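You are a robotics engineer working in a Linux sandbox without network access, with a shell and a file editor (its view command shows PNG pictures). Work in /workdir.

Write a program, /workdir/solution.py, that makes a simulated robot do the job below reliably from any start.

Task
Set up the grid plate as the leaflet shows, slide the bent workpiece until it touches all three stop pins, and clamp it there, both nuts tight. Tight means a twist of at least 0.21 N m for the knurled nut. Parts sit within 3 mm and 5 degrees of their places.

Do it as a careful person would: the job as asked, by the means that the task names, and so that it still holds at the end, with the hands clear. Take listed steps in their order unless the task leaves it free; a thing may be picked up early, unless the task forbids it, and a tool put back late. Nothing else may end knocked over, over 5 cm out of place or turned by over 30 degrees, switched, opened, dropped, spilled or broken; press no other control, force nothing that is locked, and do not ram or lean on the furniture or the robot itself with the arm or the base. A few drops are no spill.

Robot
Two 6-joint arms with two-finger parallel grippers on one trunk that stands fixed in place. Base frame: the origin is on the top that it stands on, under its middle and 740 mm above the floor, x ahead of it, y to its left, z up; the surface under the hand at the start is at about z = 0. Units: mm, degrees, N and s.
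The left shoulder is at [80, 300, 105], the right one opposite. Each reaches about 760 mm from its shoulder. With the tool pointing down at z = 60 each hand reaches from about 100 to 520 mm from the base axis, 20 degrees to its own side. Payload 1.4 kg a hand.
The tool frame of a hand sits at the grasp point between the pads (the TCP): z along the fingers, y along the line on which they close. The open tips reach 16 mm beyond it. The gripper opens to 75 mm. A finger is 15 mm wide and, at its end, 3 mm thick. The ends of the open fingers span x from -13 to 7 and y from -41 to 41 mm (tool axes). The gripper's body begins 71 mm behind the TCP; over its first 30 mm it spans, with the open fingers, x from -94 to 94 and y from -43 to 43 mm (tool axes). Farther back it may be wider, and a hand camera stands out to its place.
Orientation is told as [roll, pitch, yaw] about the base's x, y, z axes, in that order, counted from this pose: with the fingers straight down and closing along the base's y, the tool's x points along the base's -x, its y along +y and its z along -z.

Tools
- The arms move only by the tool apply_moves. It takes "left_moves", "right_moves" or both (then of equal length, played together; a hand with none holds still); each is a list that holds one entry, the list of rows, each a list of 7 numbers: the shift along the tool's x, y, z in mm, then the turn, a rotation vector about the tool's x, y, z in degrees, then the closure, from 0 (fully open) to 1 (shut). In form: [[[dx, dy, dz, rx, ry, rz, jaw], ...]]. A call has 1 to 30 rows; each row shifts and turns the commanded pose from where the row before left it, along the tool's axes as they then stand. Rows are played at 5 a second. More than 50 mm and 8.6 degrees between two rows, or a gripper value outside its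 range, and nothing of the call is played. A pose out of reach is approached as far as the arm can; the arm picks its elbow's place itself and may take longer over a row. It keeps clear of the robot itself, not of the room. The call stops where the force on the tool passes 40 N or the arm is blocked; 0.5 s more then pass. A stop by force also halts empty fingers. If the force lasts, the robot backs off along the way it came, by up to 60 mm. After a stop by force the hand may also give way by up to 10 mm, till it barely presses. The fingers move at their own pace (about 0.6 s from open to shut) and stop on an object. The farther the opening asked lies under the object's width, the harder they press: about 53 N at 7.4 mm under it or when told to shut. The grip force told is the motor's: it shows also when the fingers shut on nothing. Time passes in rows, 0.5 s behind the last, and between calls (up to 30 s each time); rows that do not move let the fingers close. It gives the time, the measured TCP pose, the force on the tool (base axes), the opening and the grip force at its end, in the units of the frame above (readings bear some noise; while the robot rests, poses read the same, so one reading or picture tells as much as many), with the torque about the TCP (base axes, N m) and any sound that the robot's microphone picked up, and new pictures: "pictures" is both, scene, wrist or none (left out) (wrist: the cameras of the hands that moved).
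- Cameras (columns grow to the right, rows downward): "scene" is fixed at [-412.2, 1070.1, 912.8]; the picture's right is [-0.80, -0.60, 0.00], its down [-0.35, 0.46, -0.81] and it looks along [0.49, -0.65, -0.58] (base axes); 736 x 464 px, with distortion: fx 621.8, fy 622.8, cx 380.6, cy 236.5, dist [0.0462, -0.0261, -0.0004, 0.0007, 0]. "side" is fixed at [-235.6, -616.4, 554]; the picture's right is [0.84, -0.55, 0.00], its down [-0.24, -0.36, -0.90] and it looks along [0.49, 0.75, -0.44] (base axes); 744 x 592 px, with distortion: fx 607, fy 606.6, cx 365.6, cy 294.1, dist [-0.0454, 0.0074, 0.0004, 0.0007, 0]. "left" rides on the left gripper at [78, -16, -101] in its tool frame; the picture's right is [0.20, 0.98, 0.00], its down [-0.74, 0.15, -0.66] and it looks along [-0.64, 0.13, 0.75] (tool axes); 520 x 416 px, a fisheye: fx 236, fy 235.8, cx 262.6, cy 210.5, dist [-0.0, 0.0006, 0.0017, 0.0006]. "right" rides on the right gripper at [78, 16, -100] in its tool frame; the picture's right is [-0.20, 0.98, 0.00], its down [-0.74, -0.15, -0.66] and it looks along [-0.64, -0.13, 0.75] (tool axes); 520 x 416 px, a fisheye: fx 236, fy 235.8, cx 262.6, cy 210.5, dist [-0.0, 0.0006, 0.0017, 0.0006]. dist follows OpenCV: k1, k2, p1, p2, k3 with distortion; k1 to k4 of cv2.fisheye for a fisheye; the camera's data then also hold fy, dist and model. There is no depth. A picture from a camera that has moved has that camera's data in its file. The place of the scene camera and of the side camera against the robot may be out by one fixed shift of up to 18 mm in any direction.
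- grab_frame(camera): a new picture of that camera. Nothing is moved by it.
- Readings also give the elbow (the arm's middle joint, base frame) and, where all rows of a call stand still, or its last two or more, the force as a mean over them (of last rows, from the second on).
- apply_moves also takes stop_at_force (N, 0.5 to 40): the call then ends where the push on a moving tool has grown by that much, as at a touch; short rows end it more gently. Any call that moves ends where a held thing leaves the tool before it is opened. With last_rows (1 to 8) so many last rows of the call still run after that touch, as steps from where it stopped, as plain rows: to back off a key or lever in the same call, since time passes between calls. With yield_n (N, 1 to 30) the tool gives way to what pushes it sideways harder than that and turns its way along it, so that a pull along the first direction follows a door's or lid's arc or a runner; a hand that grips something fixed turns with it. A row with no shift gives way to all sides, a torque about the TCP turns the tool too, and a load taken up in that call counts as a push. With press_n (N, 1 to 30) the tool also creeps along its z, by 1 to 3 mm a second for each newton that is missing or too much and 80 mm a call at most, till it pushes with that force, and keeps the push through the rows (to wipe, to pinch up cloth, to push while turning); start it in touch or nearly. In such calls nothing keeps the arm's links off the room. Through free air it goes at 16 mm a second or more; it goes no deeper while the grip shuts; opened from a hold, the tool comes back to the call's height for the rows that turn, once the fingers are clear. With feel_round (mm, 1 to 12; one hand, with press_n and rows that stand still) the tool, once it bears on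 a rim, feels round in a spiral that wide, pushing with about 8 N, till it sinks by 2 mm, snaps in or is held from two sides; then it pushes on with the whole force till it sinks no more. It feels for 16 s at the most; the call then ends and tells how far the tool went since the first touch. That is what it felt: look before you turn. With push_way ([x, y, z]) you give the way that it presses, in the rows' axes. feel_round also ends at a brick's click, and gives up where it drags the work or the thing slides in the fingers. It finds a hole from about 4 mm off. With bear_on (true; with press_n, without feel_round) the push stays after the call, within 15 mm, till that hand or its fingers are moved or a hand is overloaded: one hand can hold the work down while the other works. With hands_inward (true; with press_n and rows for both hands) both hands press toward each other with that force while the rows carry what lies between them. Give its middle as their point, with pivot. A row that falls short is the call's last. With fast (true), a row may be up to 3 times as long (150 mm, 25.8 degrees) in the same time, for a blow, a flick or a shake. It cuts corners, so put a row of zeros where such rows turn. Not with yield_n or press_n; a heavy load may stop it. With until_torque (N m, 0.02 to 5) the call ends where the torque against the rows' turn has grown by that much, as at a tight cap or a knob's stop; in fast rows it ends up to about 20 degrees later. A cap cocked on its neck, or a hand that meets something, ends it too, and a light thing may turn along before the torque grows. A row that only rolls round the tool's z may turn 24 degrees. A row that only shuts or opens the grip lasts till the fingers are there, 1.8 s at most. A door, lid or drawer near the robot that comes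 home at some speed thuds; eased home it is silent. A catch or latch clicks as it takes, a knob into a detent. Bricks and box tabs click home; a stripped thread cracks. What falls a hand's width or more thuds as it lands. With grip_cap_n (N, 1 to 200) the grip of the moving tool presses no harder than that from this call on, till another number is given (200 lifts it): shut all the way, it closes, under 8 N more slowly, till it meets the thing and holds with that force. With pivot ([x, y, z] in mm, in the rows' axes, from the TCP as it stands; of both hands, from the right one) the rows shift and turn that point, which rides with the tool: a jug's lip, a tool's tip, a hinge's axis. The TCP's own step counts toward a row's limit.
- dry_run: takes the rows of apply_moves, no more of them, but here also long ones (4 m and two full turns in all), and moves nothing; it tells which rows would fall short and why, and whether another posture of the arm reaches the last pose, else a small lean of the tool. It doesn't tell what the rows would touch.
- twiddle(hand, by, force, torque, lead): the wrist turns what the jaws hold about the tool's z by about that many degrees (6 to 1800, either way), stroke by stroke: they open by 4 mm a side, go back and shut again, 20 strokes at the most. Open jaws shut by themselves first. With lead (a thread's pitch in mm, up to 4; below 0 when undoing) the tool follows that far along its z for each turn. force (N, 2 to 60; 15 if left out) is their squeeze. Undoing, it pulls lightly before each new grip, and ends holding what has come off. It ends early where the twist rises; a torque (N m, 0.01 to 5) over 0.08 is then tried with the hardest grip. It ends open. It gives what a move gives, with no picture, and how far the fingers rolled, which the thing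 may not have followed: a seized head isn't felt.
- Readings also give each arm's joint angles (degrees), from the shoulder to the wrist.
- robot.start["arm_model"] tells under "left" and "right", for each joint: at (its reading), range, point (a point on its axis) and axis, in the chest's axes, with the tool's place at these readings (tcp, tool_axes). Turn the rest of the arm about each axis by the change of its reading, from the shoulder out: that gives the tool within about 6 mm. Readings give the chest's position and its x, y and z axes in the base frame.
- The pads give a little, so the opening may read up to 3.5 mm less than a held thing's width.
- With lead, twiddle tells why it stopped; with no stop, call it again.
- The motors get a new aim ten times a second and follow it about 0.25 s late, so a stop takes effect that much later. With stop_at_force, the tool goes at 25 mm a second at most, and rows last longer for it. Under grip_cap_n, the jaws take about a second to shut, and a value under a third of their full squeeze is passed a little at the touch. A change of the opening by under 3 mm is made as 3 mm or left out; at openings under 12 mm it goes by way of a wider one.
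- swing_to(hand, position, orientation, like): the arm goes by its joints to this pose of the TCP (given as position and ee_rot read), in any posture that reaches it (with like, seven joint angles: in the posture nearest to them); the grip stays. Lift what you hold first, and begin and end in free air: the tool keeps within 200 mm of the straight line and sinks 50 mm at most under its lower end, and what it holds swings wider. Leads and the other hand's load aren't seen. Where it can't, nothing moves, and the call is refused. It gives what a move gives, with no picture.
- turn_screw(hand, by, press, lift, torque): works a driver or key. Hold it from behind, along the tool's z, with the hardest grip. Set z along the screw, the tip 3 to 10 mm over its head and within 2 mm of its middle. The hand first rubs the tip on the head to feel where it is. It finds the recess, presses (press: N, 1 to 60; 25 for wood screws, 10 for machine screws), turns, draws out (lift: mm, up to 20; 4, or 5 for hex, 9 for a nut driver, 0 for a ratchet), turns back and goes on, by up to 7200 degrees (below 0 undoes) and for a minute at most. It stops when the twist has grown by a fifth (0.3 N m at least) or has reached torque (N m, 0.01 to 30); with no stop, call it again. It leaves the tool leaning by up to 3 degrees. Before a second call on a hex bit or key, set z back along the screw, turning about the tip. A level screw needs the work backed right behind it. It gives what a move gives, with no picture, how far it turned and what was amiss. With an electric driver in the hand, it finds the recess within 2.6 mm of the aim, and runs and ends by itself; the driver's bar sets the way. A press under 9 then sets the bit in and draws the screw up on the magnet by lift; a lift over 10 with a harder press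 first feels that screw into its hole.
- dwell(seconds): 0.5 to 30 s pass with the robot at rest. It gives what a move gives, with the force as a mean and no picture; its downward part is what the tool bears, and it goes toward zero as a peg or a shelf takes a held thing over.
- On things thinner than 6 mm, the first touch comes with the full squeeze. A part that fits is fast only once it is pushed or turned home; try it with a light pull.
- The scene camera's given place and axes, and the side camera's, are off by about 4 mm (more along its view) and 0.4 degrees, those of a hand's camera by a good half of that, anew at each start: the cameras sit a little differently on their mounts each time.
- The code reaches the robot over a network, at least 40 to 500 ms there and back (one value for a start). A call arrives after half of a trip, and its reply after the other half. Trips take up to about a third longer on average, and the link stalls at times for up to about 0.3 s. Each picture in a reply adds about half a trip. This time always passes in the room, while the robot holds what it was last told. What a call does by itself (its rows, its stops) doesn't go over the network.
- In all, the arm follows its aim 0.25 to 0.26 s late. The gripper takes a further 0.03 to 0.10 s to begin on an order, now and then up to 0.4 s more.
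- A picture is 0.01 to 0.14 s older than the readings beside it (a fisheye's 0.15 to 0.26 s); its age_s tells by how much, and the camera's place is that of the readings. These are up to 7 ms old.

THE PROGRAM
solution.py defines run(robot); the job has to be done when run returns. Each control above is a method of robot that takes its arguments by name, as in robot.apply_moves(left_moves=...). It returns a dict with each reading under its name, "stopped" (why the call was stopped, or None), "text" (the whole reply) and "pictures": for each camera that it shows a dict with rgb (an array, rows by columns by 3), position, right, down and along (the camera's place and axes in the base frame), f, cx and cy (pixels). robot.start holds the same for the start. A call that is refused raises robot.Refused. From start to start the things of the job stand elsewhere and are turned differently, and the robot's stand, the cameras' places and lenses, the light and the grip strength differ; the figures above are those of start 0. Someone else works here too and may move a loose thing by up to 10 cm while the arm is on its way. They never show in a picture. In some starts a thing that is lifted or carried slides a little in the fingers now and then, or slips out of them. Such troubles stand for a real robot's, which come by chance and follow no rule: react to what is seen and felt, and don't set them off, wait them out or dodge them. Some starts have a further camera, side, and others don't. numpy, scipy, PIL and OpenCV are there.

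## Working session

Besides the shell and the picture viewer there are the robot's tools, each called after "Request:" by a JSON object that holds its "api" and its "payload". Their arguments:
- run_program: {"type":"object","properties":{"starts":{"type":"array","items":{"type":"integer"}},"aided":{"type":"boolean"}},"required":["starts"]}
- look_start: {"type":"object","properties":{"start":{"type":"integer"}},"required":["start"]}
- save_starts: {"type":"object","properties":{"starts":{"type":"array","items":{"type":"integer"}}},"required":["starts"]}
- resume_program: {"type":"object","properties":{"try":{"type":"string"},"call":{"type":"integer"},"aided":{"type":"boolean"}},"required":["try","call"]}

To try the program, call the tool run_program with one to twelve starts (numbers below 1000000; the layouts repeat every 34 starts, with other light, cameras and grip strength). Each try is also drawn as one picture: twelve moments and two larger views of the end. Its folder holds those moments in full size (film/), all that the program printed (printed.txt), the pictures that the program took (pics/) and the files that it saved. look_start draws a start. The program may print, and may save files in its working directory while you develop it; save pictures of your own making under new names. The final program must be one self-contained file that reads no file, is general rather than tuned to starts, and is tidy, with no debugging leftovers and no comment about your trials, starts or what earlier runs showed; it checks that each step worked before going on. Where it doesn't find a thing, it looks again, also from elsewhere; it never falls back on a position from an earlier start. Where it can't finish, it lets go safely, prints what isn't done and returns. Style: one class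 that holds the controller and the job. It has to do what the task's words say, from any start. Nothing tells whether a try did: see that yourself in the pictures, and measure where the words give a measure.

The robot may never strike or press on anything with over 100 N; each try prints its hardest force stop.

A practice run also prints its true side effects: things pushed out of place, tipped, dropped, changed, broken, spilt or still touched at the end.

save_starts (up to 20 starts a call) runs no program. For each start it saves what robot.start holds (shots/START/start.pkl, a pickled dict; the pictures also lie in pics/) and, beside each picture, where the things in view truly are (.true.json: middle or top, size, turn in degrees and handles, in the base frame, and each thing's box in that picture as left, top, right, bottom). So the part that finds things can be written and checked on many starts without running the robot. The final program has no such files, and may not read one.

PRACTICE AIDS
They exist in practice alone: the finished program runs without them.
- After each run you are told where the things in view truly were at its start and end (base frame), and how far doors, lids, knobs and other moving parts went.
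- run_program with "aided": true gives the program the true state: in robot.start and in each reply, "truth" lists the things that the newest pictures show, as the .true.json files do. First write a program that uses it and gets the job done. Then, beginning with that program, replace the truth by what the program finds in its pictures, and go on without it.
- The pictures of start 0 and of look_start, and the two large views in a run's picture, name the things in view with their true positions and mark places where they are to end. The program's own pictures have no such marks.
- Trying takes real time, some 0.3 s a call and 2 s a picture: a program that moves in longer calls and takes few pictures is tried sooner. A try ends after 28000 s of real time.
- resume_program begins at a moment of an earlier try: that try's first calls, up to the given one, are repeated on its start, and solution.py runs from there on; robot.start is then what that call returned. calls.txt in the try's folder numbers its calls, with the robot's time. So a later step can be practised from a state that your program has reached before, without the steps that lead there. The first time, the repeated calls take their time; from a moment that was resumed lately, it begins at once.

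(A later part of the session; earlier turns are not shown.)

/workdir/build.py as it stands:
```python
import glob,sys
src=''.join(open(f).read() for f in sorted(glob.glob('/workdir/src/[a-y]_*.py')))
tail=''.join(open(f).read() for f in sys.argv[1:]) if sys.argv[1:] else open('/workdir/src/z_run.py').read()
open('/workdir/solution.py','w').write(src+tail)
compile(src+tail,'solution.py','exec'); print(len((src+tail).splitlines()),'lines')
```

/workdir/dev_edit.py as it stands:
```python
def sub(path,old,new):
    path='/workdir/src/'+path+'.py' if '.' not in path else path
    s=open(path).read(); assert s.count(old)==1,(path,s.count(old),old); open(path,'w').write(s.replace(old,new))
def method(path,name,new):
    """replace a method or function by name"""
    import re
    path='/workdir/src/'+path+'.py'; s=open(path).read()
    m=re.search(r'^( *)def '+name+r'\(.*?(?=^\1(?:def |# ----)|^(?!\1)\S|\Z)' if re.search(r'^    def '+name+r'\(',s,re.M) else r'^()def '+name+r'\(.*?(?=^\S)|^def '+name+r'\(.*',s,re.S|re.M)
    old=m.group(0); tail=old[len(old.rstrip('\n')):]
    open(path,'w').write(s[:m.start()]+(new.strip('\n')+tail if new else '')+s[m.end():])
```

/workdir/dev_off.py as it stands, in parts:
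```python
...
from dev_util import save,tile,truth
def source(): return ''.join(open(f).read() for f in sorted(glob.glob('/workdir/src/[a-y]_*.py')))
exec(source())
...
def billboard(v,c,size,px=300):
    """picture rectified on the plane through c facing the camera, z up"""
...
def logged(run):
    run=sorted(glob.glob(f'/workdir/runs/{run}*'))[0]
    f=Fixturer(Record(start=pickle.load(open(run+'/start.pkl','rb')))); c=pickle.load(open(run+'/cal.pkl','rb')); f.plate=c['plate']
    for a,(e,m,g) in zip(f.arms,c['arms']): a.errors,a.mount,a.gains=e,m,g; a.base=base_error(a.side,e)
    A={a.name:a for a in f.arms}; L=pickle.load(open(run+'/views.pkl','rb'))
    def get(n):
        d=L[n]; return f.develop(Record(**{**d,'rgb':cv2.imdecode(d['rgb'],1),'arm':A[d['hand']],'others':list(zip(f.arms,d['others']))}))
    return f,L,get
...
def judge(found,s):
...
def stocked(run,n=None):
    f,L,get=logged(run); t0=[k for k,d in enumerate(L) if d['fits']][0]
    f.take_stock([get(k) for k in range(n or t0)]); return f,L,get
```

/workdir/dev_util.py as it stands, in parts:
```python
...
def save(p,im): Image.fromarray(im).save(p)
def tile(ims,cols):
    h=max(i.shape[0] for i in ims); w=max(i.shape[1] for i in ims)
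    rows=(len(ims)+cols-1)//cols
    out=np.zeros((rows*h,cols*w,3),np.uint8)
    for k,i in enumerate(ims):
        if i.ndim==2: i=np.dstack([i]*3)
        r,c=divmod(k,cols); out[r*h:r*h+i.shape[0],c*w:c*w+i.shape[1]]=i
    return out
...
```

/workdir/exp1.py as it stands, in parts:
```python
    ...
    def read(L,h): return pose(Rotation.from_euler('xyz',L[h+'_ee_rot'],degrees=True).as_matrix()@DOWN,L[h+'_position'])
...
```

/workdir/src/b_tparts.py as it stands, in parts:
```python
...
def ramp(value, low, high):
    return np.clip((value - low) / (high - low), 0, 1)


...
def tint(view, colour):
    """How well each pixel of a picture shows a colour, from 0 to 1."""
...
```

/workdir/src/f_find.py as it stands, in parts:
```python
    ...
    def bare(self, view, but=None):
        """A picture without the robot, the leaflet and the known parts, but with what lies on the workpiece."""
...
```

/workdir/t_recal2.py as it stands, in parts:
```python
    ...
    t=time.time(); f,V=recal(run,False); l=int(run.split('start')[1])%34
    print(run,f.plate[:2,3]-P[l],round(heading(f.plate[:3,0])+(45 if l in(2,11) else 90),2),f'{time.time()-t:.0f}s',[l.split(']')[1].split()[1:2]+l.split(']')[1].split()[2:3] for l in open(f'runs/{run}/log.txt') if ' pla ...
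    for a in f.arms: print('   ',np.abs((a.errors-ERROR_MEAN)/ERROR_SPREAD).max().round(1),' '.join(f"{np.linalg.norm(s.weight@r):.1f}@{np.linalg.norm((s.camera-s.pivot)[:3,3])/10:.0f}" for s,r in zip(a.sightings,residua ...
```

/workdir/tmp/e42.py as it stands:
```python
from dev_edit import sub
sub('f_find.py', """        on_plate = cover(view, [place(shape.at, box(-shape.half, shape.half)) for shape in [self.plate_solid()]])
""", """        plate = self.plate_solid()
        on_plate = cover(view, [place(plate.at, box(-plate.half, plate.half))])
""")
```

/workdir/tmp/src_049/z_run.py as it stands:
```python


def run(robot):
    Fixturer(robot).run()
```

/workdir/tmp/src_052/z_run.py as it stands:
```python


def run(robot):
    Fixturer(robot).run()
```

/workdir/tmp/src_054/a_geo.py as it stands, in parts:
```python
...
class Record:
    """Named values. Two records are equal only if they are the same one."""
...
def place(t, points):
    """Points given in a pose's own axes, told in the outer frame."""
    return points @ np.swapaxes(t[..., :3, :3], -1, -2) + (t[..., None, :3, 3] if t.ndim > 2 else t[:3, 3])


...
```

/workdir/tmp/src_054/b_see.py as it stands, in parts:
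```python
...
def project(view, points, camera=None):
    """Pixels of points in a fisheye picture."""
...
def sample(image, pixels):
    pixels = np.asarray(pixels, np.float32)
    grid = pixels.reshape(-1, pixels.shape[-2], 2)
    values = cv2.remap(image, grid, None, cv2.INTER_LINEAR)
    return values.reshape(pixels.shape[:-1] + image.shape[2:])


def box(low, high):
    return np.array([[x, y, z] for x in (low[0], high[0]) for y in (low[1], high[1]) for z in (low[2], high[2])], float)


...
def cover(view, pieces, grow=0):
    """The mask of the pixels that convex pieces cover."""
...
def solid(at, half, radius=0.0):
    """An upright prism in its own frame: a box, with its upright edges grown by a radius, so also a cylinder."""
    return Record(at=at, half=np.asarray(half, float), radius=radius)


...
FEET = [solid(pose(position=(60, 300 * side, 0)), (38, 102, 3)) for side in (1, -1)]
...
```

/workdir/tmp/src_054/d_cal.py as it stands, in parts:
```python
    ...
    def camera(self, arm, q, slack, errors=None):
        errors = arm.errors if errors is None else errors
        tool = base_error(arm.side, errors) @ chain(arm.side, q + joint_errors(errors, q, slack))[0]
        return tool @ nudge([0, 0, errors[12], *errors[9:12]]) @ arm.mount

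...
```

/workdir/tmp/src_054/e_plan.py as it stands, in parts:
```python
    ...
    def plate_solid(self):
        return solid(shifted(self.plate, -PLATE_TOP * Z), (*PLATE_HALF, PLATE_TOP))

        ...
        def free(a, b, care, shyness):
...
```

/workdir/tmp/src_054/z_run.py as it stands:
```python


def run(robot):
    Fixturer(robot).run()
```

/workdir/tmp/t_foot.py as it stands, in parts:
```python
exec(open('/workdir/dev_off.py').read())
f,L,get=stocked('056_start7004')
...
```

```bash
cd /workdir && cat > tmp/t_reg.py <<'EOF'
import sys,time
src=open('/workdir/dev_off.py').read()
if sys.argv[1]=='old': src=src.replace('/workdir/src/[a-y]','/workdir/tmp/src_054/[a-y]')
exec(src)
for run in sys.argv[2:]:
    t=time.time()
    try:
        f,L,get=stocked(run); s=int(run.split('start')[1])
        print(sys.argv[1],run,s%34,f'{time.time()-t:.0f}s',judge(f.parts,s),flush=True)
    except Exception as e: print(run,'ERR',repr(e),flush=True)
EOF
export PYTHONPATH=.:$PYTHONPATH; R="056_start7004 054_start495 054_start496 054_start500 054_start501"; (OMP_NUM_THREADS=1 timeout 240 python tmp/t_reg.py old $R > tmp/reg_old.txt 2>&1 &) ; OMP_NUM_THREADS=1 timeout 240 python tmp/t_reg.py new $R > tmp/reg_new.txt 2>&1; sleep 2; cat tmp/reg_old.txt tmp/reg_new.txt
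```

```text
old 056_start7004 0 27s pad 0.34/3 pad 0.78/4 pad 0.79/4 pin 0.46/3 pin 0.39/4 pin 0.48/4 wor 0.87/5 sle 0.67/3 str 0.58/6 TILT180vs0 YAW-172 sle 0.63/3 str 0.73/5 nut 0.74/3 nut 0.76/4 || sle 0.23@226,553
old 054_start495 19 22s pad 0.69/3 pad 0.73/3 pad 0.83/3 pin 0.55/2 pin 0.45/4 pin 0.38/1 wor 0.64/7 sle 0.52/4 str 0.80/5 sle 0.58/3 str 0.82/4 nut 0.63/6 TILT180vs0 nut 0.69/5 || 
old 054_start496 20 22s pad 0.80/4 pad 0.70/2 pad 0.58/5 pin 0.51/3 pin 0.38/2 pin 0.47/4 wor 0.81/5 sle 0.40/3 str 0.66/4 YAW-176 sle 0.64/6 str 0.71/7 YAW-178 nut 0.76/5 TILT180vs0 nut 0.65/9 TILT180vs0 || 
old 054_start500 24 22s pad 0.78/3 pad 0.71/3 pad 0.74/2 pin 0.38/4 pin 0.48/3 pin 0.48/3 wor 0.76/3 sle 0.65/2 str 0.66/5 TILT180vs0 YAW-177 sle 0.60/3 str 0.56/8 TILT180vs0 YAW-175 nut 0.70/1 nut 0.83/2 || nut 0.45@155,306
old 054_start501 25 23s pad 0.77/3 pad 0.76/3 pad 0.74/1 pin 0.44/2 pin 0.58/3 pin 0.45/1 wor 0.54/3 sle 0.33/2 str 0.52/3 TILT180vs0 sle 0.39/1 str 0.56/9 YAW-174 nut 0.72/1 nut 0.63/1 || 
new 056_start7004 0 27s pad 0.34/3 pad 0.78/4 pad 0.79/4 pin 0.46/3 pin 0.39/4 pin 0.48/4 wor 0.87/5 sle 0.67/3 str 0.58/6 TILT180vs0 YAW-172 sle 0.67/3 str 0.73/5 nut 0.74/3 nut 0.76/4 || sle 0.46@87,-346 sle 0.23@226,553 sle 0.18@89,343
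new 054_start495 19 23s pad 0.69/3 pad 0.73/3 pad 0.83/3 pin 0.55/2 pin 0.45/4 pin 0.38/1 wor 0.64/7 sle 0.52/4 str 0.80/5 sle 0.58/3 str 0.82/4 nut 0.63/6 TILT180vs0 nut 0.69/5 || sle 0.45@89,345 sle 0.39@85,-344
new 054_start496 20 22s pad 0.80/4 pad 0.70/2 pad 0.58/5 pin 0.51/3 pin 0.38/2 pin 0.47/4 wor 0.81/5 sle 0.45/4 str 0.66/4 YAW-176 sle 0.64/6 str 0.71/7 YAW-178 nut 0.76/5 TILT180vs0 nut 0.65/9 TILT180vs0 || sle 0.38@90,344 sle 0.38@86,-342
new 054_start500 24 22s pad 0.78/3 pad 0.71/3 pad 0.74/2 pin 0.38/4 pin 0.48/3 pin 0.48/3 wor 0.76/3 sle 0.65/2 str 0.66/5 TILT180vs0 YAW-177 sle 0.60/3 str 0.56/8 TILT180vs0 YAW-175 nut 0.70/1 nut 0.83/2 || nut 0.45@155,306 sle 0.45@87,346
new 054_start501 25 25s pad 0.77/3 pad 0.76/3 pad 0.74/1 pin 0.44/2 pin 0.58/3 pin 0.45/1 wor 0.54/3 sle 0.33/2 str 0.52/3 TILT180vs0 sle 0.39/1 str 0.56/9 YAW-174 nut 0.72/1 nut 0.63/1 || sle 0.34@87,344 nut 0.24@86,-340
```

```bash
cd /workdir && sed -i "s/sub('f_find.py'/sub('f_find'/" tmp/e42.py && PYTHONPATH=. python tmp/e42.py; sed -n 250,275p src/b_see.py; grep -n "def arm_solids" -A22 src/*.py; cat > tmp/t_foot3.py <<'EOF'
exec(open('/workdir/dev_off.py').read())
f,L,get=logged('054_start495'); t0=[k for k,d in enumerate(L) if d['fits']][0]
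V=[get(k) for k in range(t0)]
ims=[]
for c in (np.array([88,345,8.]),np.array([86,-344,8.])):
    W=[]
    for v in V:
        uv=project(v,c[None])[0]
        if 20<uv[0]<500 and 20<uv[1]<396 and (c-v.camera[:3,3])@v.camera[:3,2]>0:
            b=f.bare(v)
            if sample(b.free.astype(np.float32),uv[None])[0]>0.5: W.append((np.linalg.norm(c-v.camera[:3,3]),v,b))
    W.sort(key=lambda w:w[0])
    for _,v,b in W[:3]:
        im,to,off=billboard(v,c,220,300); ims.append(im)
        m=Record(**{**v.__dict__,'rgb':np.dstack([tint(b,'black')*255,b.free*120,b.free*0]).astype(np.uint8)})
        im,to,off=billboard(m,c,220,300); ims.append(im)
save('tmp/foot3.png',tile(ims,6))
EOF
PYTHONPATH=.:$PYTHONPATH python tmp/t_foot3.py; cat dev_util.py | head -30
```

```text
        (pose(position=joints[..., 0, :] * [1, 1, 0]), (0, 0, 70), 37),
        (pose(swing, joints[..., 1, :]) @ pose(position=(-10, 0, 0)), (30, 26, 42), 16),
        (pose(upper, joints[..., 1:3, :].mean(-2)), (32, 42, 160), 0),
        (pose(fore, joints[..., 2, :]) @ pose(position=(125, 0, 50)), (155, 48, 45), 0),
        (pose(wrist, joints[..., 4, :]) @ pose(position=(26, 0, 0)), (76, 36, 60), 0),
        (tool @ pose(position=(0, 0, -95)), (95, 70, 42), 0),
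        (tool @ pose(position=(-20, 0, -20)), (30, 55, 38), 0))]


MAST = [solid(pose(), 58 * Z, 52), solid(pose(), 110 * Z, 37), solid(pose(turn(Y, -22), (-90, 0, 320)), 260 * Z, 32)]
BODY = {side: MAST + arm_solids(-side, mirrored(-side, PARK)) for side in (1, -1)}
FEET = [solid(pose(position=(60, 300 * side, 0)), (38, 102, 3)) for side in (1, -1)]
# The guard also keeps a hand out of the slope from the rim of a foot up to its column.
SKIRTS = {side: [solid(pose(position=(60, 300 * side, 0)), half, radius)
                 for half, radius in (((38, 102, 28), 12), ((25, 68, 49), 24), ((13, 34, 69), 37))] for side in (1, -1)}
STAND_OFFS = np.array([70 * way + up * Z for way in turn(Z, np.arange(0, 360, 30))[:, :, 0] for up in (15, 50)])
HAND_EXTREMES = np.array([(x, 0, z, 1) for x, z in ((6.15, 16), (-3.5, 16), (-91, -55), (94, -98), (81, -117))]).T
src/b_see.py:244:def arm_solids(side, q):
src/b_see.py-245-    """An arm's foot, shoulder, upper arm, forearm, wrist and hand."""
src/b_see.py-246-    tool, joints, _ = chain(side, q)
src/b_see.py-247-    swing = turn(Z, q[..., 0])
src/b_see.py-248-    upper, fore, wrist = (swing @ turn(Y, q[..., 1:n].sum(-1)) for n in (2, 3, 4))
src/b_see.py-249-    return [solid(at, half, radius) for at, half, radius in (
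src/b_see.py-250-        (pose(position=joints[..., 0, :] * [1, 1, 0]), (0, 0, 70), 37),
src/b_see.py-251-        (pose(swing, joints[..., 1, :]) @ pose(position=(-10, 0, 0)), (30, 26, 42), 16),
src/b_see.py-252-        (pose(upper, joints[..., 1:3, :].mean(-2)), (32, 42, 160), 0),
src/b_see.py-253-        (pose(fore, joints[..., 2, :]) @ pose(position=(125, 0, 50)), (155, 48, 45), 0),
src/b_see.py-254-        (pose(wrist, joints[..., 4, :]) @ pose(position=(26, 0, 0)), (76, 36, 60), 0),
src/b_see.py-255-        (tool @ pose(position=(0, 0, -95)), (95, 70, 42), 0),
src/b_see.py-256-        (tool @ pose(position=(-20, 0, -20)), (30, 55, 38), 0))]
src/b_see.py-257-
src/b_see.py-258-
src/b_see.py-259-MAST = [solid(pose(), 58 * Z, 52), solid(pose(), 110 * Z, 37), solid(pose(turn(Y, -22), (-90, 0, 320)), 260 * Z, 32)]
src/b_see.py-260-BODY = {side: MAST + arm_solids(-side, mirrored(-side, PARK)) for side in (1, -1)}
src/b_see.py-261-FEET = [solid(pose(position=(60, 300 * side, 0)), (38, 102, 3)) for side in (1, -1)]
src/b_see.py-262-# The guard also keeps a hand out of the slope from the rim of a foot up to its column.
src/b_see.py-263-SKIRTS = {side: [solid(pose(position=(60, 300 * side, 0)), half, radius)
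src/b_see.py-264-                 for half, radius in (((38, 102, 28), 12), ((25, 68, 49), 24), ((13, 34, 69), 37))] for side in (1, -1)}
src/b_see.py-265-STAND_OFFS = np.array([70 * way + up * Z for way in turn(Z, np.arange(0, 360, 30))[:, :, 0] for up in (15, 50)])
src/b_see.py-266-HAND_EXTREMES = np.array([(x, 0, z, 1) for x, z in ((6.15, 16), (-3.5, 16), (-91, -55), (94, -98), (81, -117))]).T
import pickle, json, numpy as np, cv2
from PIL import Image
def load(s): return pickle.load(open(f'/workdir/shots/{s}/start.pkl','rb'))
def truth(s): return json.load(open(f'/workdir/shots/{s}/pics/000_scene.true.json'))['things']
def save(p,im): Image.fromarray(im).save(p)
def tile(ims,cols):
    h=max(i.shape[0] for i in ims); w=max(i.shape[1] for i in ims)
    rows=(len(ims)+cols-1)//cols
    out=np.zeros((rows*h,cols*w,3),np.uint8)
    for k,i in enumerate(ims):
        if i.ndim==2: i=np.dstack([i]*3)
        r,c=divmod(k,cols); out[r*h:r*h+i.shape[0],c*w:c*w+i.shape[1]]=i
    return out
def proj(c,P):
    P=np.asarray(P,float); d=P-np.asarray(c['position'])
    x=d@np.asarray(c['right']); y=d@np.asarray(c['down']); z=d@np.asarray(c['along']); k=c['dist']
    if c['model']=='fisheye':
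        r=np.hypot(x,y)+1e-9; th=np.arctan2(r,z); t2=th*th
        s=th*(1+t2*(k[0]+t2*(k[1]+t2*(k[2]+t2*k[3]))))/r; u=x*s; v=y*s
    else:
        x=x/z;y=y/z;r2=x*x+y*y; g=1+r2*(k[0]+r2*(k[1]+r2*k[4]))
        u=x*g+2*k[2]*x*y+k[3]*(r2+2*x*x); v=y*g+k[2]*(r2+2*y*y)+2*k[3]*x*y
    return np.stack([c['f']*u+c['cx'],c['fy']*v+c['cy']],-1)
def rect(c,o,u,v,w,h,s,interp=cv2.INTER_CUBIC):
    a,b=np.meshgrid((np.arange(w)-w/2)*s,(np.arange(h)-h/2)*s)
    uv=proj(c,np.asarray(o)+a[...,None]*np.asarray(u)+b[...,None]*np.asarray(v)).astype(np.float32)
    return cv2.remap(c['rgb'],uv[...,0],uv[...,1],interp)
def rep(run,i): return pickle.load(open(f'/workdir/runs/{run}/rep{i:03d}.pkl','rb'))
def top(c,z=0,x0=-100,x1=800,y0=-750,y1=850,s=2.0,grid=True):
    w=int((y1-y0)/s); h=int((x1-x0)/s)
```

View /workdir/tmp/foot3.png

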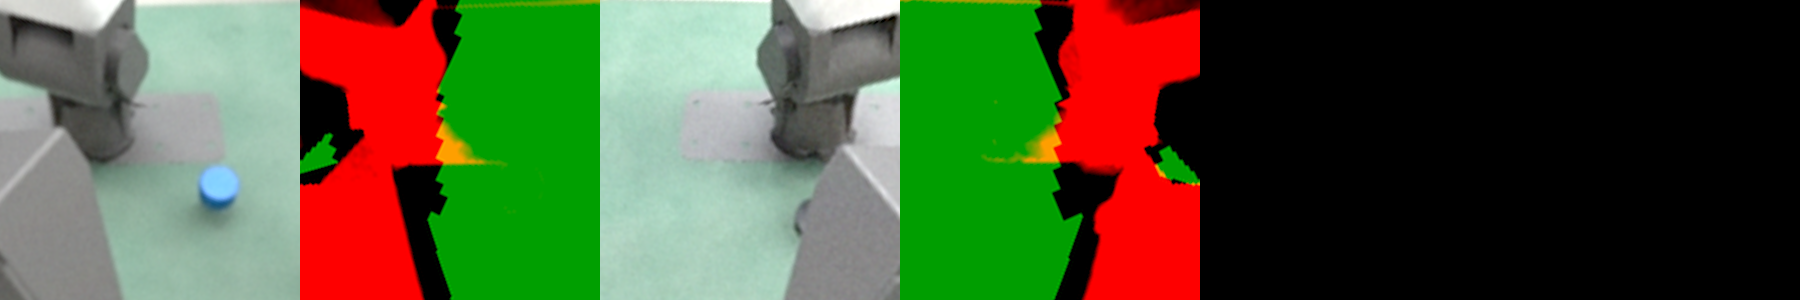

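```bash
cd /workdir && cat > tmp/e43.py <<'EOF'
from dev_edit import sub
sub('f_find', """        plate = self.plate_solid()
        on_plate = cover(view, [place(plate.at, box(-plate.half, plate.half))])
        black = tint(view, "black") * np.where(on_plate, ramp(darker, 0.5, 0.9), 1)
""", """        dim = cover(view, [place(shape.at, box(-shape.half, shape.half)) for shape in SHADOWS + [self.plate_solid()]])
        black = tint(view, "black") * np.where(dim, ramp(darker, 0.5, 0.9), 1)
""")
sub('b_see', """# The guard also keeps a hand out of the slope""", """SHADOWS = [solid(foot.at, (38, 62, 3)) for foot in FEET]
# The guard also keeps a hand out of the slope""")
EOF
PYTHONPATH=. python tmp/e43.py; cat tmp/t_foot.py; export PYTHONPATH=.:$PYTHONPATH; (OMP_NUM_THREADS=1 timeout 200 python tmp/t_foot.py > tmp/foot.txt 2>&1 &) ;R="056_start7004 054_start495 054_start496 054_start500 054_start501";  OMP_NUM_THREADS=1 timeout 240 python tmp/t_reg.py new $R > tmp/reg_new.txt 2>&1; cat tmp/reg_new.txt tmp/foot.txt
```

```text
exec(open('/workdir/dev_off.py').read())
f,L,get=stocked('056_start7004')
A={a.name:a for a in f.arms}
def pic(n):
    j=glob.glob(f'runs/055_start7004/pics/{n}_*.json')[0]; d=json.load(open(j)); arm=A['left' if 'left' in j else 'right']
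    q=joints_for(arm.side,camera_pose(d)@np.linalg.inv(arm.given_mount))
    v=Record(arm=arm,rgb=cv2.imread(j[:-4]+'png')[...,::-1].copy(),q=q,slack=0.,width=75.,lens=(d['f'],d['fy'],d['cx'],d['cy'],*d['dist']),others=[(a,q if a is arm else mirrored(a.side,PARK)) for a in f.arms]); v.n=n
    return f.develop(v)
f.parts=[]
def desc(g): return f"{g.kind.name} {g.score:.2f} {middle(g).round()} t{np.degrees(np.arccos(np.clip(g.at[2,2],-1,1))):.0f}"
if __name__=='__main__':
    ns=[int(p.split('/')[-1][:3]) for p in sorted(glob.glob('runs/055_start7004/pics/*.png'))]; ns=[n for n in ns if 425<n<540]; ims=[]
    for n in ns:
        v=pic(n); P=np.array([34,222,9.]); px=project(v,P[None])[0]; d=np.linalg.norm(P-v.camera[:3,3])
        if not(0<px[0]<520 and 0<px[1]<416 and v.free[int(px[1]),int(px[0])]): continue
        r=f.recognise([v],[NUT],cells_near(P,60)); print(n,v.arm.name,round(d),[desc(g) for g in r])
        b=f.bare(v); t=tint(b,'black'); im=np.hstack([bright(v.rgb),np.dstack([t*255,t*255,255*~b.free*.5]).astype(np.uint8)]); h=9000/d; k=60/h
        cs=[cv2.warpAffine(im[:,o:o+520],np.array([[k,0,60-k*px[0]],[0,k,60-k*px[1]]]),(120,120)) for o in (0,520)]
        im=cv2.resize(np.hstack(cs),None,fx=1.5,fy=1.5); cv2.putText(im,str(n),(3,12),0,.45,(255,255,0)); ims.append(im)
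    save('/workdir/tmp/a.png',tile(ims,5))
new 056_start7004 0 27s pad 0.34/3 pad 0.78/4 pad 0.79/4 pin 0.46/3 pin 0.39/4 pin 0.48/4 wor 0.87/5 sle 0.67/3 str 0.58/6 TILT180vs0 YAW-172 sle 0.67/3 str 0.73/5 nut 0.74/3 nut 0.76/4 || sle 0.23@226,553
new 054_start495 19 19s pad 0.69/3 pad 0.73/3 pad 0.83/3 pin 0.55/2 pin 0.45/4 pin 0.38/1 wor 0.64/7 sle 0.52/4 str 0.80/5 sle 0.58/3 str 0.82/4 nut 0.63/6 TILT180vs0 nut 0.69/5 || 
new 054_start496 20 18s pad 0.80/4 pad 0.70/2 pad 0.58/5 pin 0.51/3 pin 0.38/2 pin 0.47/4 wor 0.81/5 sle 0.45/4 str 0.66/4 YAW-176 sle 0.64/6 str 0.71/7 YAW-178 nut 0.76/5 TILT180vs0 nut 0.65/9 TILT180vs0 || 
new 054_start500 24 19s pad 0.78/3 pad 0.71/3 pad 0.74/2 pin 0.38/4 pin 0.48/3 pin 0.48/3 wor 0.76/3 sle 0.65/2 str 0.66/5 TILT180vs0 YAW-177 sle 0.60/3 str 0.56/8 TILT180vs0 YAW-175 nut 0.70/1 nut 0.83/2 || nut 0.45@155,306
new 054_start501 25 20s pad 0.77/3 pad 0.76/3 pad 0.74/1 pin 0.44/2 pin 0.58/3 pin 0.45/1 wor 0.54/3 sle 0.33/2 str 0.52/3 TILT180vs0 sle 0.39/1 str 0.56/9 YAW-174 nut 0.72/1 nut 0.63/1 || 
426 left 236 ['nut 0.64 [ 38. 215.  15.] t90']
433 left 245 ['nut 0.64 [ 39. 216.  15.] t90']
435 left 164 ['nut 0.64 [ 35. 219.   6.] t180', 'sleeve 0.21 [ 70. 206.   9.] t90']
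444 left 446 ['sleeve 0.52 [ 43. 206.   9.] t90']
451 left 216 ['nut 0.66 [ 36. 219.  11.] t0']
458 left 236 ['nut 0.64 [ 35. 219.  11.] t0']
460 left 240 ['nut 0.65 [ 36. 220.   6.] t180', 'nut 0.50 [ 73. 214.  15.] t90']
463 left 239 ['nut 0.67 [ 37. 219.  11.] t0']
465 left 221 ['nut 0.75 [ 36. 222.   6.] t180']
467 left 459 ['nut 0.62 [ 43. 218.  15.] t90']
471 left 486 ['nut 0.69 [ 40. 223.  11.] t0']
476 left 507 []
482 right 630 ['sleeve 0.45 [ 42. 209.   9.] t90']
488 right 804 ['sleeve 0.31 [ 37. 211.   9.] t90']
498 left 196 ['nut 0.75 [ 33. 217.  11.] t0']
505 left 340 ['sleeve 0.57 [ 29. 217.   8.] t0']
508 left 200 ['nut 0.75 [ 33. 218.  11.] t0']
516 right 295 ['nut 0.66 [ 34. 221.  11.] t0']
521 left 201 ['nut 0.59 [ 34. 218.  15.] t90']
524 left 534 ['sleeve 0.28 [ 33. 215.   8.] t0']
532 left 420 []
534 left 486 ['nut 0.60 [ 38. 216.  11.] t0']
536 left 443 ['nut 0.64 [ 36. 219.  11.] t0', 'sleeve 0.35 [101. 220.   9.] t90']
```

```bash
cd /workdir && python build.py && python lint.py | grep -v "unused local"; awk 'length>120' solution.py | wc -l; wc -l solution.py; python -c "import ast,sys; ast.parse(open('solution.py').read())"; grep -nE "open\(|pickle|truth|\.json|imwrite|savez" solution.py; cp solution.py tmp/final_b.py; rm -rf tmp/src_057; cp -r src tmp/src_057
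```

```text
2290 lines
2290 lines; longest 120
0
2290 solution.py
328:    """The fit of the plate's holes from a camera pose that is near to the truth, or a little farther off. Or None."""
```

Request:
{"api": "run_program", "payload": {"starts": [7006,7007,7008,7009,7010,7011]}}

```text
start 7006: the program ran to its end; ended at 1347 s after 547 calls; force stops 0; side effects: none; picture: runs/057_start7006/film.png
truly, at the start (base frame, mm): rest pad middle [91.0, 30.0, 15.0], turned 2.0 degrees; rest pad middle [279.0, 14.0, 15.0], turned -154.0 degrees; rest pad middle [267.0, 255.0, 15.0], turned -79.0 degrees; stop pin middle [205.0, -184.0, 28.0], turned -173.0 degrees; stop pin middle [474.0, -18.0, 28.0], turned 93.0 degrees; stop pin middle [157.0, -109.0, 28.0], turned 118.0 degrees; bent steel workpiece middle [736.0, -181.0, 17.0], turned 62.0 degrees; spacer sleeve middle [259.0, -308.0, 9.0], turned -112.0 degrees; clamp strap middle [670.0, -333.0, 5.0], turned -66.0 degrees; spacer sleeve middle [422.0, -559.0, 9.0], turned -65.0 degrees; clamp strap middle [553.0, -431.0, 5.0], turned -30.0 degrees; knurled nut middle [302.0, -343.0, 9.0], turned -72.0 degrees; knurled nut middle [672.0, -470.0, 9.0], turned 40.0 degrees; rubber mallet middle [325.0, 424.0, 29.0], turned -37.0 degrees; leaflet middle [597.0, 107.0, 133.0], turned -39.0 degrees
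truly, at the end (base frame, mm): rest pad middle [403.0, -177.0, 23.0], turned -43.0 degrees; rest pad middle [346.0, -120.0, 23.0], turned -78.0 degrees; rest pad middle [346.0, -177.0, 23.0], turned 176.0 degrees; stop pin middle [375.0, -91.0, 36.0], turned 169.0 degrees; stop pin middle [318.0, -92.0, 36.0], turned 49.0 degrees; stop pin middle [432.0, -148.0, 36.0], turned 75.0 degrees; bent steel workpiece middle [364.0, -155.0, 54.0], turned -45.0 degrees; spacer sleeve middle [290.0, -177.0, 31.0], turned -65.0 degrees; clamp strap middle [358.0, -222.0, 44.0], turned -46.0 degrees; spacer sleeve middle [346.0, -234.0, 31.0], turned -21.0 degrees; clamp strap middle [301.0, -165.0, 44.0], turned -45.0 degrees; knurled nut middle [290.0, -177.0, 58.0], turned -44.0 degrees; knurled nut middle [346.0, -233.0, 58.0], turned 45.0 degrees; rubber mallet middle [325.0, 424.0, 29.0], turned -37.0 degrees
The workpiece is clamped against its three pins and both nuts are tight.

start 7007: the program ran to its end; ended at 1368 s after 751 calls; force stops 0; side effects: none; picture: runs/057_start7007/film.png
truly, at the start (base frame, mm): rest pad middle [331.0, 783.0, 15.0], turned -77.0 degrees; rest pad middle [343.0, 724.0, 15.0], turned -130.0 degrees; rest pad middle [90.0, 495.0, 15.0], turned -56.0 degrees; stop pin middle [474.0, 453.0, 28.0], turned 156.0 degrees; stop pin middle [279.0, 691.0, 8.0], turned -174.0 degrees; stop pin middle [442.0, 298.0, 28.0], turned 150.0 degrees; bent steel workpiece middle [338.0, -193.0, 17.0], turned -14.0 degrees; spacer sleeve middle [161.0, 122.0, 9.0], turned 58.0 degrees; clamp strap middle [146.0, 220.0, 5.0], turned -147.0 degrees; spacer sleeve middle [124.0, -171.0, 9.0], turned 87.0 degrees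; clamp strap middle [307.0, -49.0, 5.0], turned 65.0 degrees; knurled nut middle [156.0, 322.0, 9.0], turned 102.0 degrees; knurled nut middle [51.0, 76.0, 9.0], turned 122.0 degrees; leaflet middle [624.0, 199.0, 133.0], turned -102.0 degrees; parts bin middle [640.0, -220.0, 63.0], turned -87.0 degrees
truly, at the end (base frame, mm): rest pad middle [270.0, 280.0, 23.0], turned -126.0 degrees; rest pad middle [310.0, 240.0, 23.0], turned -85.0 degrees; rest pad middle [310.0, 320.0, 23.0], turned 131.0 degrees; stop pin middle [310.0, 361.0, 36.0], turned -160.0 degrees; stop pin middle [351.0, 240.0, 36.0], turned 128.0 degrees; stop pin middle [351.0, 320.0, 36.0], turned 146.0 degrees; bent steel workpiece middle [298.0, 283.0, 54.0], turned -90.0 degrees; spacer sleeve middle [230.0, 319.0, 31.0], turned 118.0 degrees; clamp strap middle [246.0, 320.0, 44.0], turned -91.0 degrees; spacer sleeve middle [230.0, 240.0, 31.0], turned 72.0 degrees; clamp strap middle [247.0, 240.0, 44.0], turned -91.0 degrees; knurled nut middle [230.0, 240.0, 58.0], turned -1.0 degrees; knurled nut middle [230.0, 320.0, 58.0], turned 94.0 degrees
The workpiece is clamped against its three pins and both nuts are tight.

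start 7008: the program ran to its end; ended at 1425 s after 710 calls; force stops 0; side effects: none; picture: runs/057_start7008/film.png
truly, at the start (base frame, mm): rest pad middle [480.0, -14.0, 15.0], turned -120.0 degrees; rest pad middle [118.0, 116.0, 15.0], turned -119.0 degrees; rest pad middle [154.0, 375.0, 15.0], turned -110.0 degrees; stop pin middle [210.0, 193.0, 28.0], turned -63.0 degrees; stop pin middle [135.0, 318.0, 28.0], turned 20.0 degrees; stop pin middle [448.0, 183.0, 28.0], turned 179.0 degrees; bent steel workpiece middle [419.0, -359.0, 17.0], turned -111.0 degrees; spacer sleeve middle [131.0, -127.0, 9.0], turned 155.0 degrees; clamp strap middle [93.0, -33.0, 5.0], turned -99.0 degrees; spacer sleeve middle [399.0, -206.0, 9.0], turned -66.0 degrees; clamp strap middle [311.0, -238.0, 5.0], turned -97.0 degrees; knurled nut middle [446.0, -76.0, 9.0], turned 53.0 degrees; knurled nut middle [272.0, -383.0, 9.0], turned -138.0 degrees; leaflet middle [614.0, -127.0, 133.0], turned -90.0 degrees; rubber mallet middle [680.0, 420.0, 29.0], turned -82.0 degrees; parts bin middle [640.0, -520.0, 63.0], turned -87.0 degrees
truly, at the end (base frame, mm): rest pad middle [270.0, -20.0, 23.0], turned -105.0 degrees; rest pad middle [310.0, -60.0, 23.0], turned -125.0 degrees; rest pad middle [310.0, 20.0, 23.0], turned -124.0 degrees; stop pin middle [351.0, 20.0, 36.0], turned -108.0 degrees; stop pin middle [350.0, -60.0, 36.0], turned -56.0 degrees; stop pin middle [310.0, 60.0, 36.0], turned 134.0 degrees; bent steel workpiece middle [298.0, -18.0, 54.0], turned -90.0 degrees; spacer sleeve middle [230.0, 21.0, 31.0], turned 79.0 degrees; clamp strap middle [247.0, -60.0, 44.0], turned -89.0 degrees; spacer sleeve middle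 [230.0, -60.0, 31.0], turned -65.0 degrees; clamp strap middle [247.0, 20.0, 44.0], turned -89.0 degrees; knurled nut middle [230.0, -60.0, 58.0], turned 59.0 degrees; knurled nut middle [230.0, 20.0, 58.0], turned -150.0 degrees
The workpiece is clamped against its three pins and both nuts are tight.

start 7009: the program ran to its end; ended at 1181 s after 536 calls; force stops 0; side effects: none; picture: runs/057_start7009/film.png
truly, at the start (base frame, mm): rest pad middle [432.0, 491.0, 15.0], turned 97.0 degrees; rest pad middle [176.0, 279.0, 15.0], turned 135.0 degrees; rest pad middle [186.0, 214.0, 15.0], turned -79.0 degrees; stop pin middle [465.0, 361.0, 28.0], turned 151.0 degrees; stop pin middle [218.0, 672.0, 28.0], turned 86.0 degrees; stop pin middle [194.0, 459.0, 28.0], turned -22.0 degrees; bent steel workpiece middle [403.0, -67.0, 17.0], turned 36.0 degrees; spacer sleeve middle [124.0, 169.0, 9.0], turned 74.0 degrees; clamp strap middle [488.0, 192.0, 5.0], turned -52.0 degrees; spacer sleeve middle [205.0, -149.0, 9.0], turned 23.0 degrees; clamp strap middle [296.0, 69.0, 5.0], turned -51.0 degrees; knurled nut middle [277.0, -45.0, 9.0], turned 40.0 degrees; knurled nut middle [159.0, -65.0, 9.0], turned -3.0 degrees; leaflet middle [645.0, 311.0, 133.0], turned -91.0 degrees; parts bin middle [640.0, -220.0, 63.0], turned -87.0 degrees
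truly, at the end (base frame, mm): rest pad middle [270.0, 280.0, 23.0], turned 66.0 degrees; rest pad middle [310.0, 320.0, 23.0], turned 89.0 degrees; rest pad middle [310.0, 240.0, 23.0], turned -109.0 degrees; stop pin middle [310.0, 361.0, 36.0], turned -146.0 degrees; stop pin middle [351.0, 320.0, 36.0], turned 28.0 degrees; stop pin middle [351.0, 240.0, 36.0], turned -101.0 degrees; bent steel workpiece middle [298.0, 283.0, 54.0], turned -90.0 degrees; spacer sleeve middle [229.0, 320.0, 31.0], turned 134.0 degrees; clamp strap middle [247.0, 240.0, 44.0], turned -92.0 degrees; spacer sleeve middle [230.0, 240.0, 31.0], turned -158.0 degrees; clamp strap middle [247.0, 319.0, 44.0], turned -92.0 degrees; knurled nut middle [230.0, 240.0, 58.0], turned 73.0 degrees; knurled nut middle [230.0, 320.0, 58.0], turned 44.0 degrees
The workpiece is clamped against its three pins and both nuts are tight.

start 7010: the program ran to its end; ended at 1233 s after 596 calls; force stops 0; side effects: none; picture: runs/057_start7010/film.png
truly, at the start (base frame, mm): rest pad middle [268.0, 399.0, 15.0], turned -157.0 degrees; rest pad middle [222.0, 498.0, 15.0], turned -153.0 degrees; rest pad middle [467.0, 266.0, 15.0], turned 44.0 degrees; stop pin middle [441.0, 550.0, 28.0], turned 18.0 degrees; stop pin middle [402.0, 507.0, 28.0], turned 121.0 degrees; stop pin middle [313.0, 412.0, 28.0], turned -51.0 degrees; bent steel workpiece middle [339.0, -48.0, 17.0], turned 36.0 degrees; spacer sleeve middle [154.0, 115.0, 9.0], turned 16.0 degrees; clamp strap middle [160.0, 200.0, 5.0], turned -135.0 degrees; spacer sleeve middle [449.0, 96.0, 9.0], turned -156.0 degrees; clamp strap middle [67.0, -123.0, 5.0], turned 117.0 degrees; knurled nut middle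 [159.0, -90.0, 9.0], turned 72.0 degrees; knurled nut middle [338.0, -197.0, 9.0], turned -166.0 degrees; leaflet middle [631.0, 228.0, 133.0], turned -82.0 degrees; parts bin middle [640.0, -270.0, 63.0], turned -87.0 degrees; rubber mallet middle [680.0, 670.0, 29.0], turned -82.0 degrees
truly, at the end (base frame, mm): rest pad middle [310.0, 190.0, 23.0], turned 97.0 degrees; rest pad middle [270.0, 230.0, 23.0], turned 177.0 degrees; rest pad middle [310.0, 270.0, 23.0], turned 44.0 degrees; stop pin middle [350.0, 270.0, 36.0], turned -11.0 degrees; stop pin middle [351.0, 190.0, 36.0], turned 89.0 degrees; stop pin middle [310.0, 311.0, 36.0], turned -79.0 degrees; bent steel workpiece middle [298.0, 233.0, 54.0], turned -90.0 degrees; spacer sleeve middle [229.0, 270.0, 31.0], turned 76.0 degrees; clamp strap middle [247.0, 191.0, 44.0], turned -91.0 degrees; spacer sleeve middle [230.0, 191.0, 31.0], turned -127.0 degrees; clamp strap middle [247.0, 271.0, 44.0], turned -88.0 degrees; knurled nut middle [230.0, 270.0, 58.0], turned 22.0 degrees; knurled nut middle [230.0, 190.0, 58.0], turned -85.0 degrees
The workpiece is clamped against its three pins and both nuts are tight.

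start 7011: the program ran to its end; ended at 1401 s after 607 calls; force stops 0; side effects: none; picture: runs/057_start7011/film.png
truly, at the start (base frame, mm): rest pad middle [413.0, 243.0, 15.0], turned 163.0 degrees; rest pad middle [58.0, -68.0, 15.0], turned 149.0 degrees; rest pad middle [348.0, 420.0, 15.0], turned 0.0 degrees; stop pin middle [161.0, 112.0, 28.0], turned -40.0 degrees; stop pin middle [431.0, -71.0, 28.0], turned 74.0 degrees; stop pin middle [429.0, 86.0, 28.0], turned 124.0 degrees; bent steel workpiece middle [264.0, -356.0, 17.0], turned 135.0 degrees; spacer sleeve middle [134.0, 58.0, 9.0], turned 165.0 degrees; clamp strap middle [456.0, -389.0, 5.0], turned -12.0 degrees; spacer sleeve middle [145.0, -492.0, 9.0], turned 159.0 degrees; clamp strap middle [-20.0, -212.0, 5.0], turned 59.0 degrees; knurled nut middle [118.0, -149.0, 9.0], turned -124.0 degrees; knurled nut middle [57.0, -458.0, 9.0], turned 180.0 degrees; leaflet middle [590.0, -119.0, 133.0], turned -91.0 degrees; rubber mallet middle [630.0, 370.0, 29.0], turned -82.0 degrees; parts bin middle [590.0, -570.0, 63.0], turned -87.0 degrees
truly, at the end (base frame, mm): rest pad middle [220.0, -70.0, 23.0], turned 25.0 degrees; rest pad middle [260.0, -110.0, 23.0], turned 179.0 degrees; rest pad middle [260.0, -30.0, 23.0], turned -180.0 degrees; stop pin middle [301.0, -110.0, 36.0], turned -81.0 degrees; stop pin middle [260.0, 11.0, 36.0], turned 101.0 degrees; stop pin middle [301.0, -30.0, 36.0], turned 124.0 degrees; bent steel workpiece middle [248.0, -67.0, 54.0], turned -90.0 degrees; spacer sleeve middle [180.0, -30.0, 31.0], turned -135.0 degrees; clamp strap middle [197.0, -109.0, 44.0], turned -89.0 degrees; spacer sleeve middle [180.0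, -110.0, 31.0], turned -142.0 degrees; clamp strap middle [197.0, -30.0, 44.0], turned -91.0 degrees; knurled nut middle [180.0, -30.0, 58.0], turned -149.0 degrees; knurled nut middle [180.0, -110.0, 58.0], turned -161.0 degrees; parts bin middle [590.0, -570.0, 63.0], turned -87.0 degrees
The workpiece is clamped against its three pins and both nuts are tight.
```

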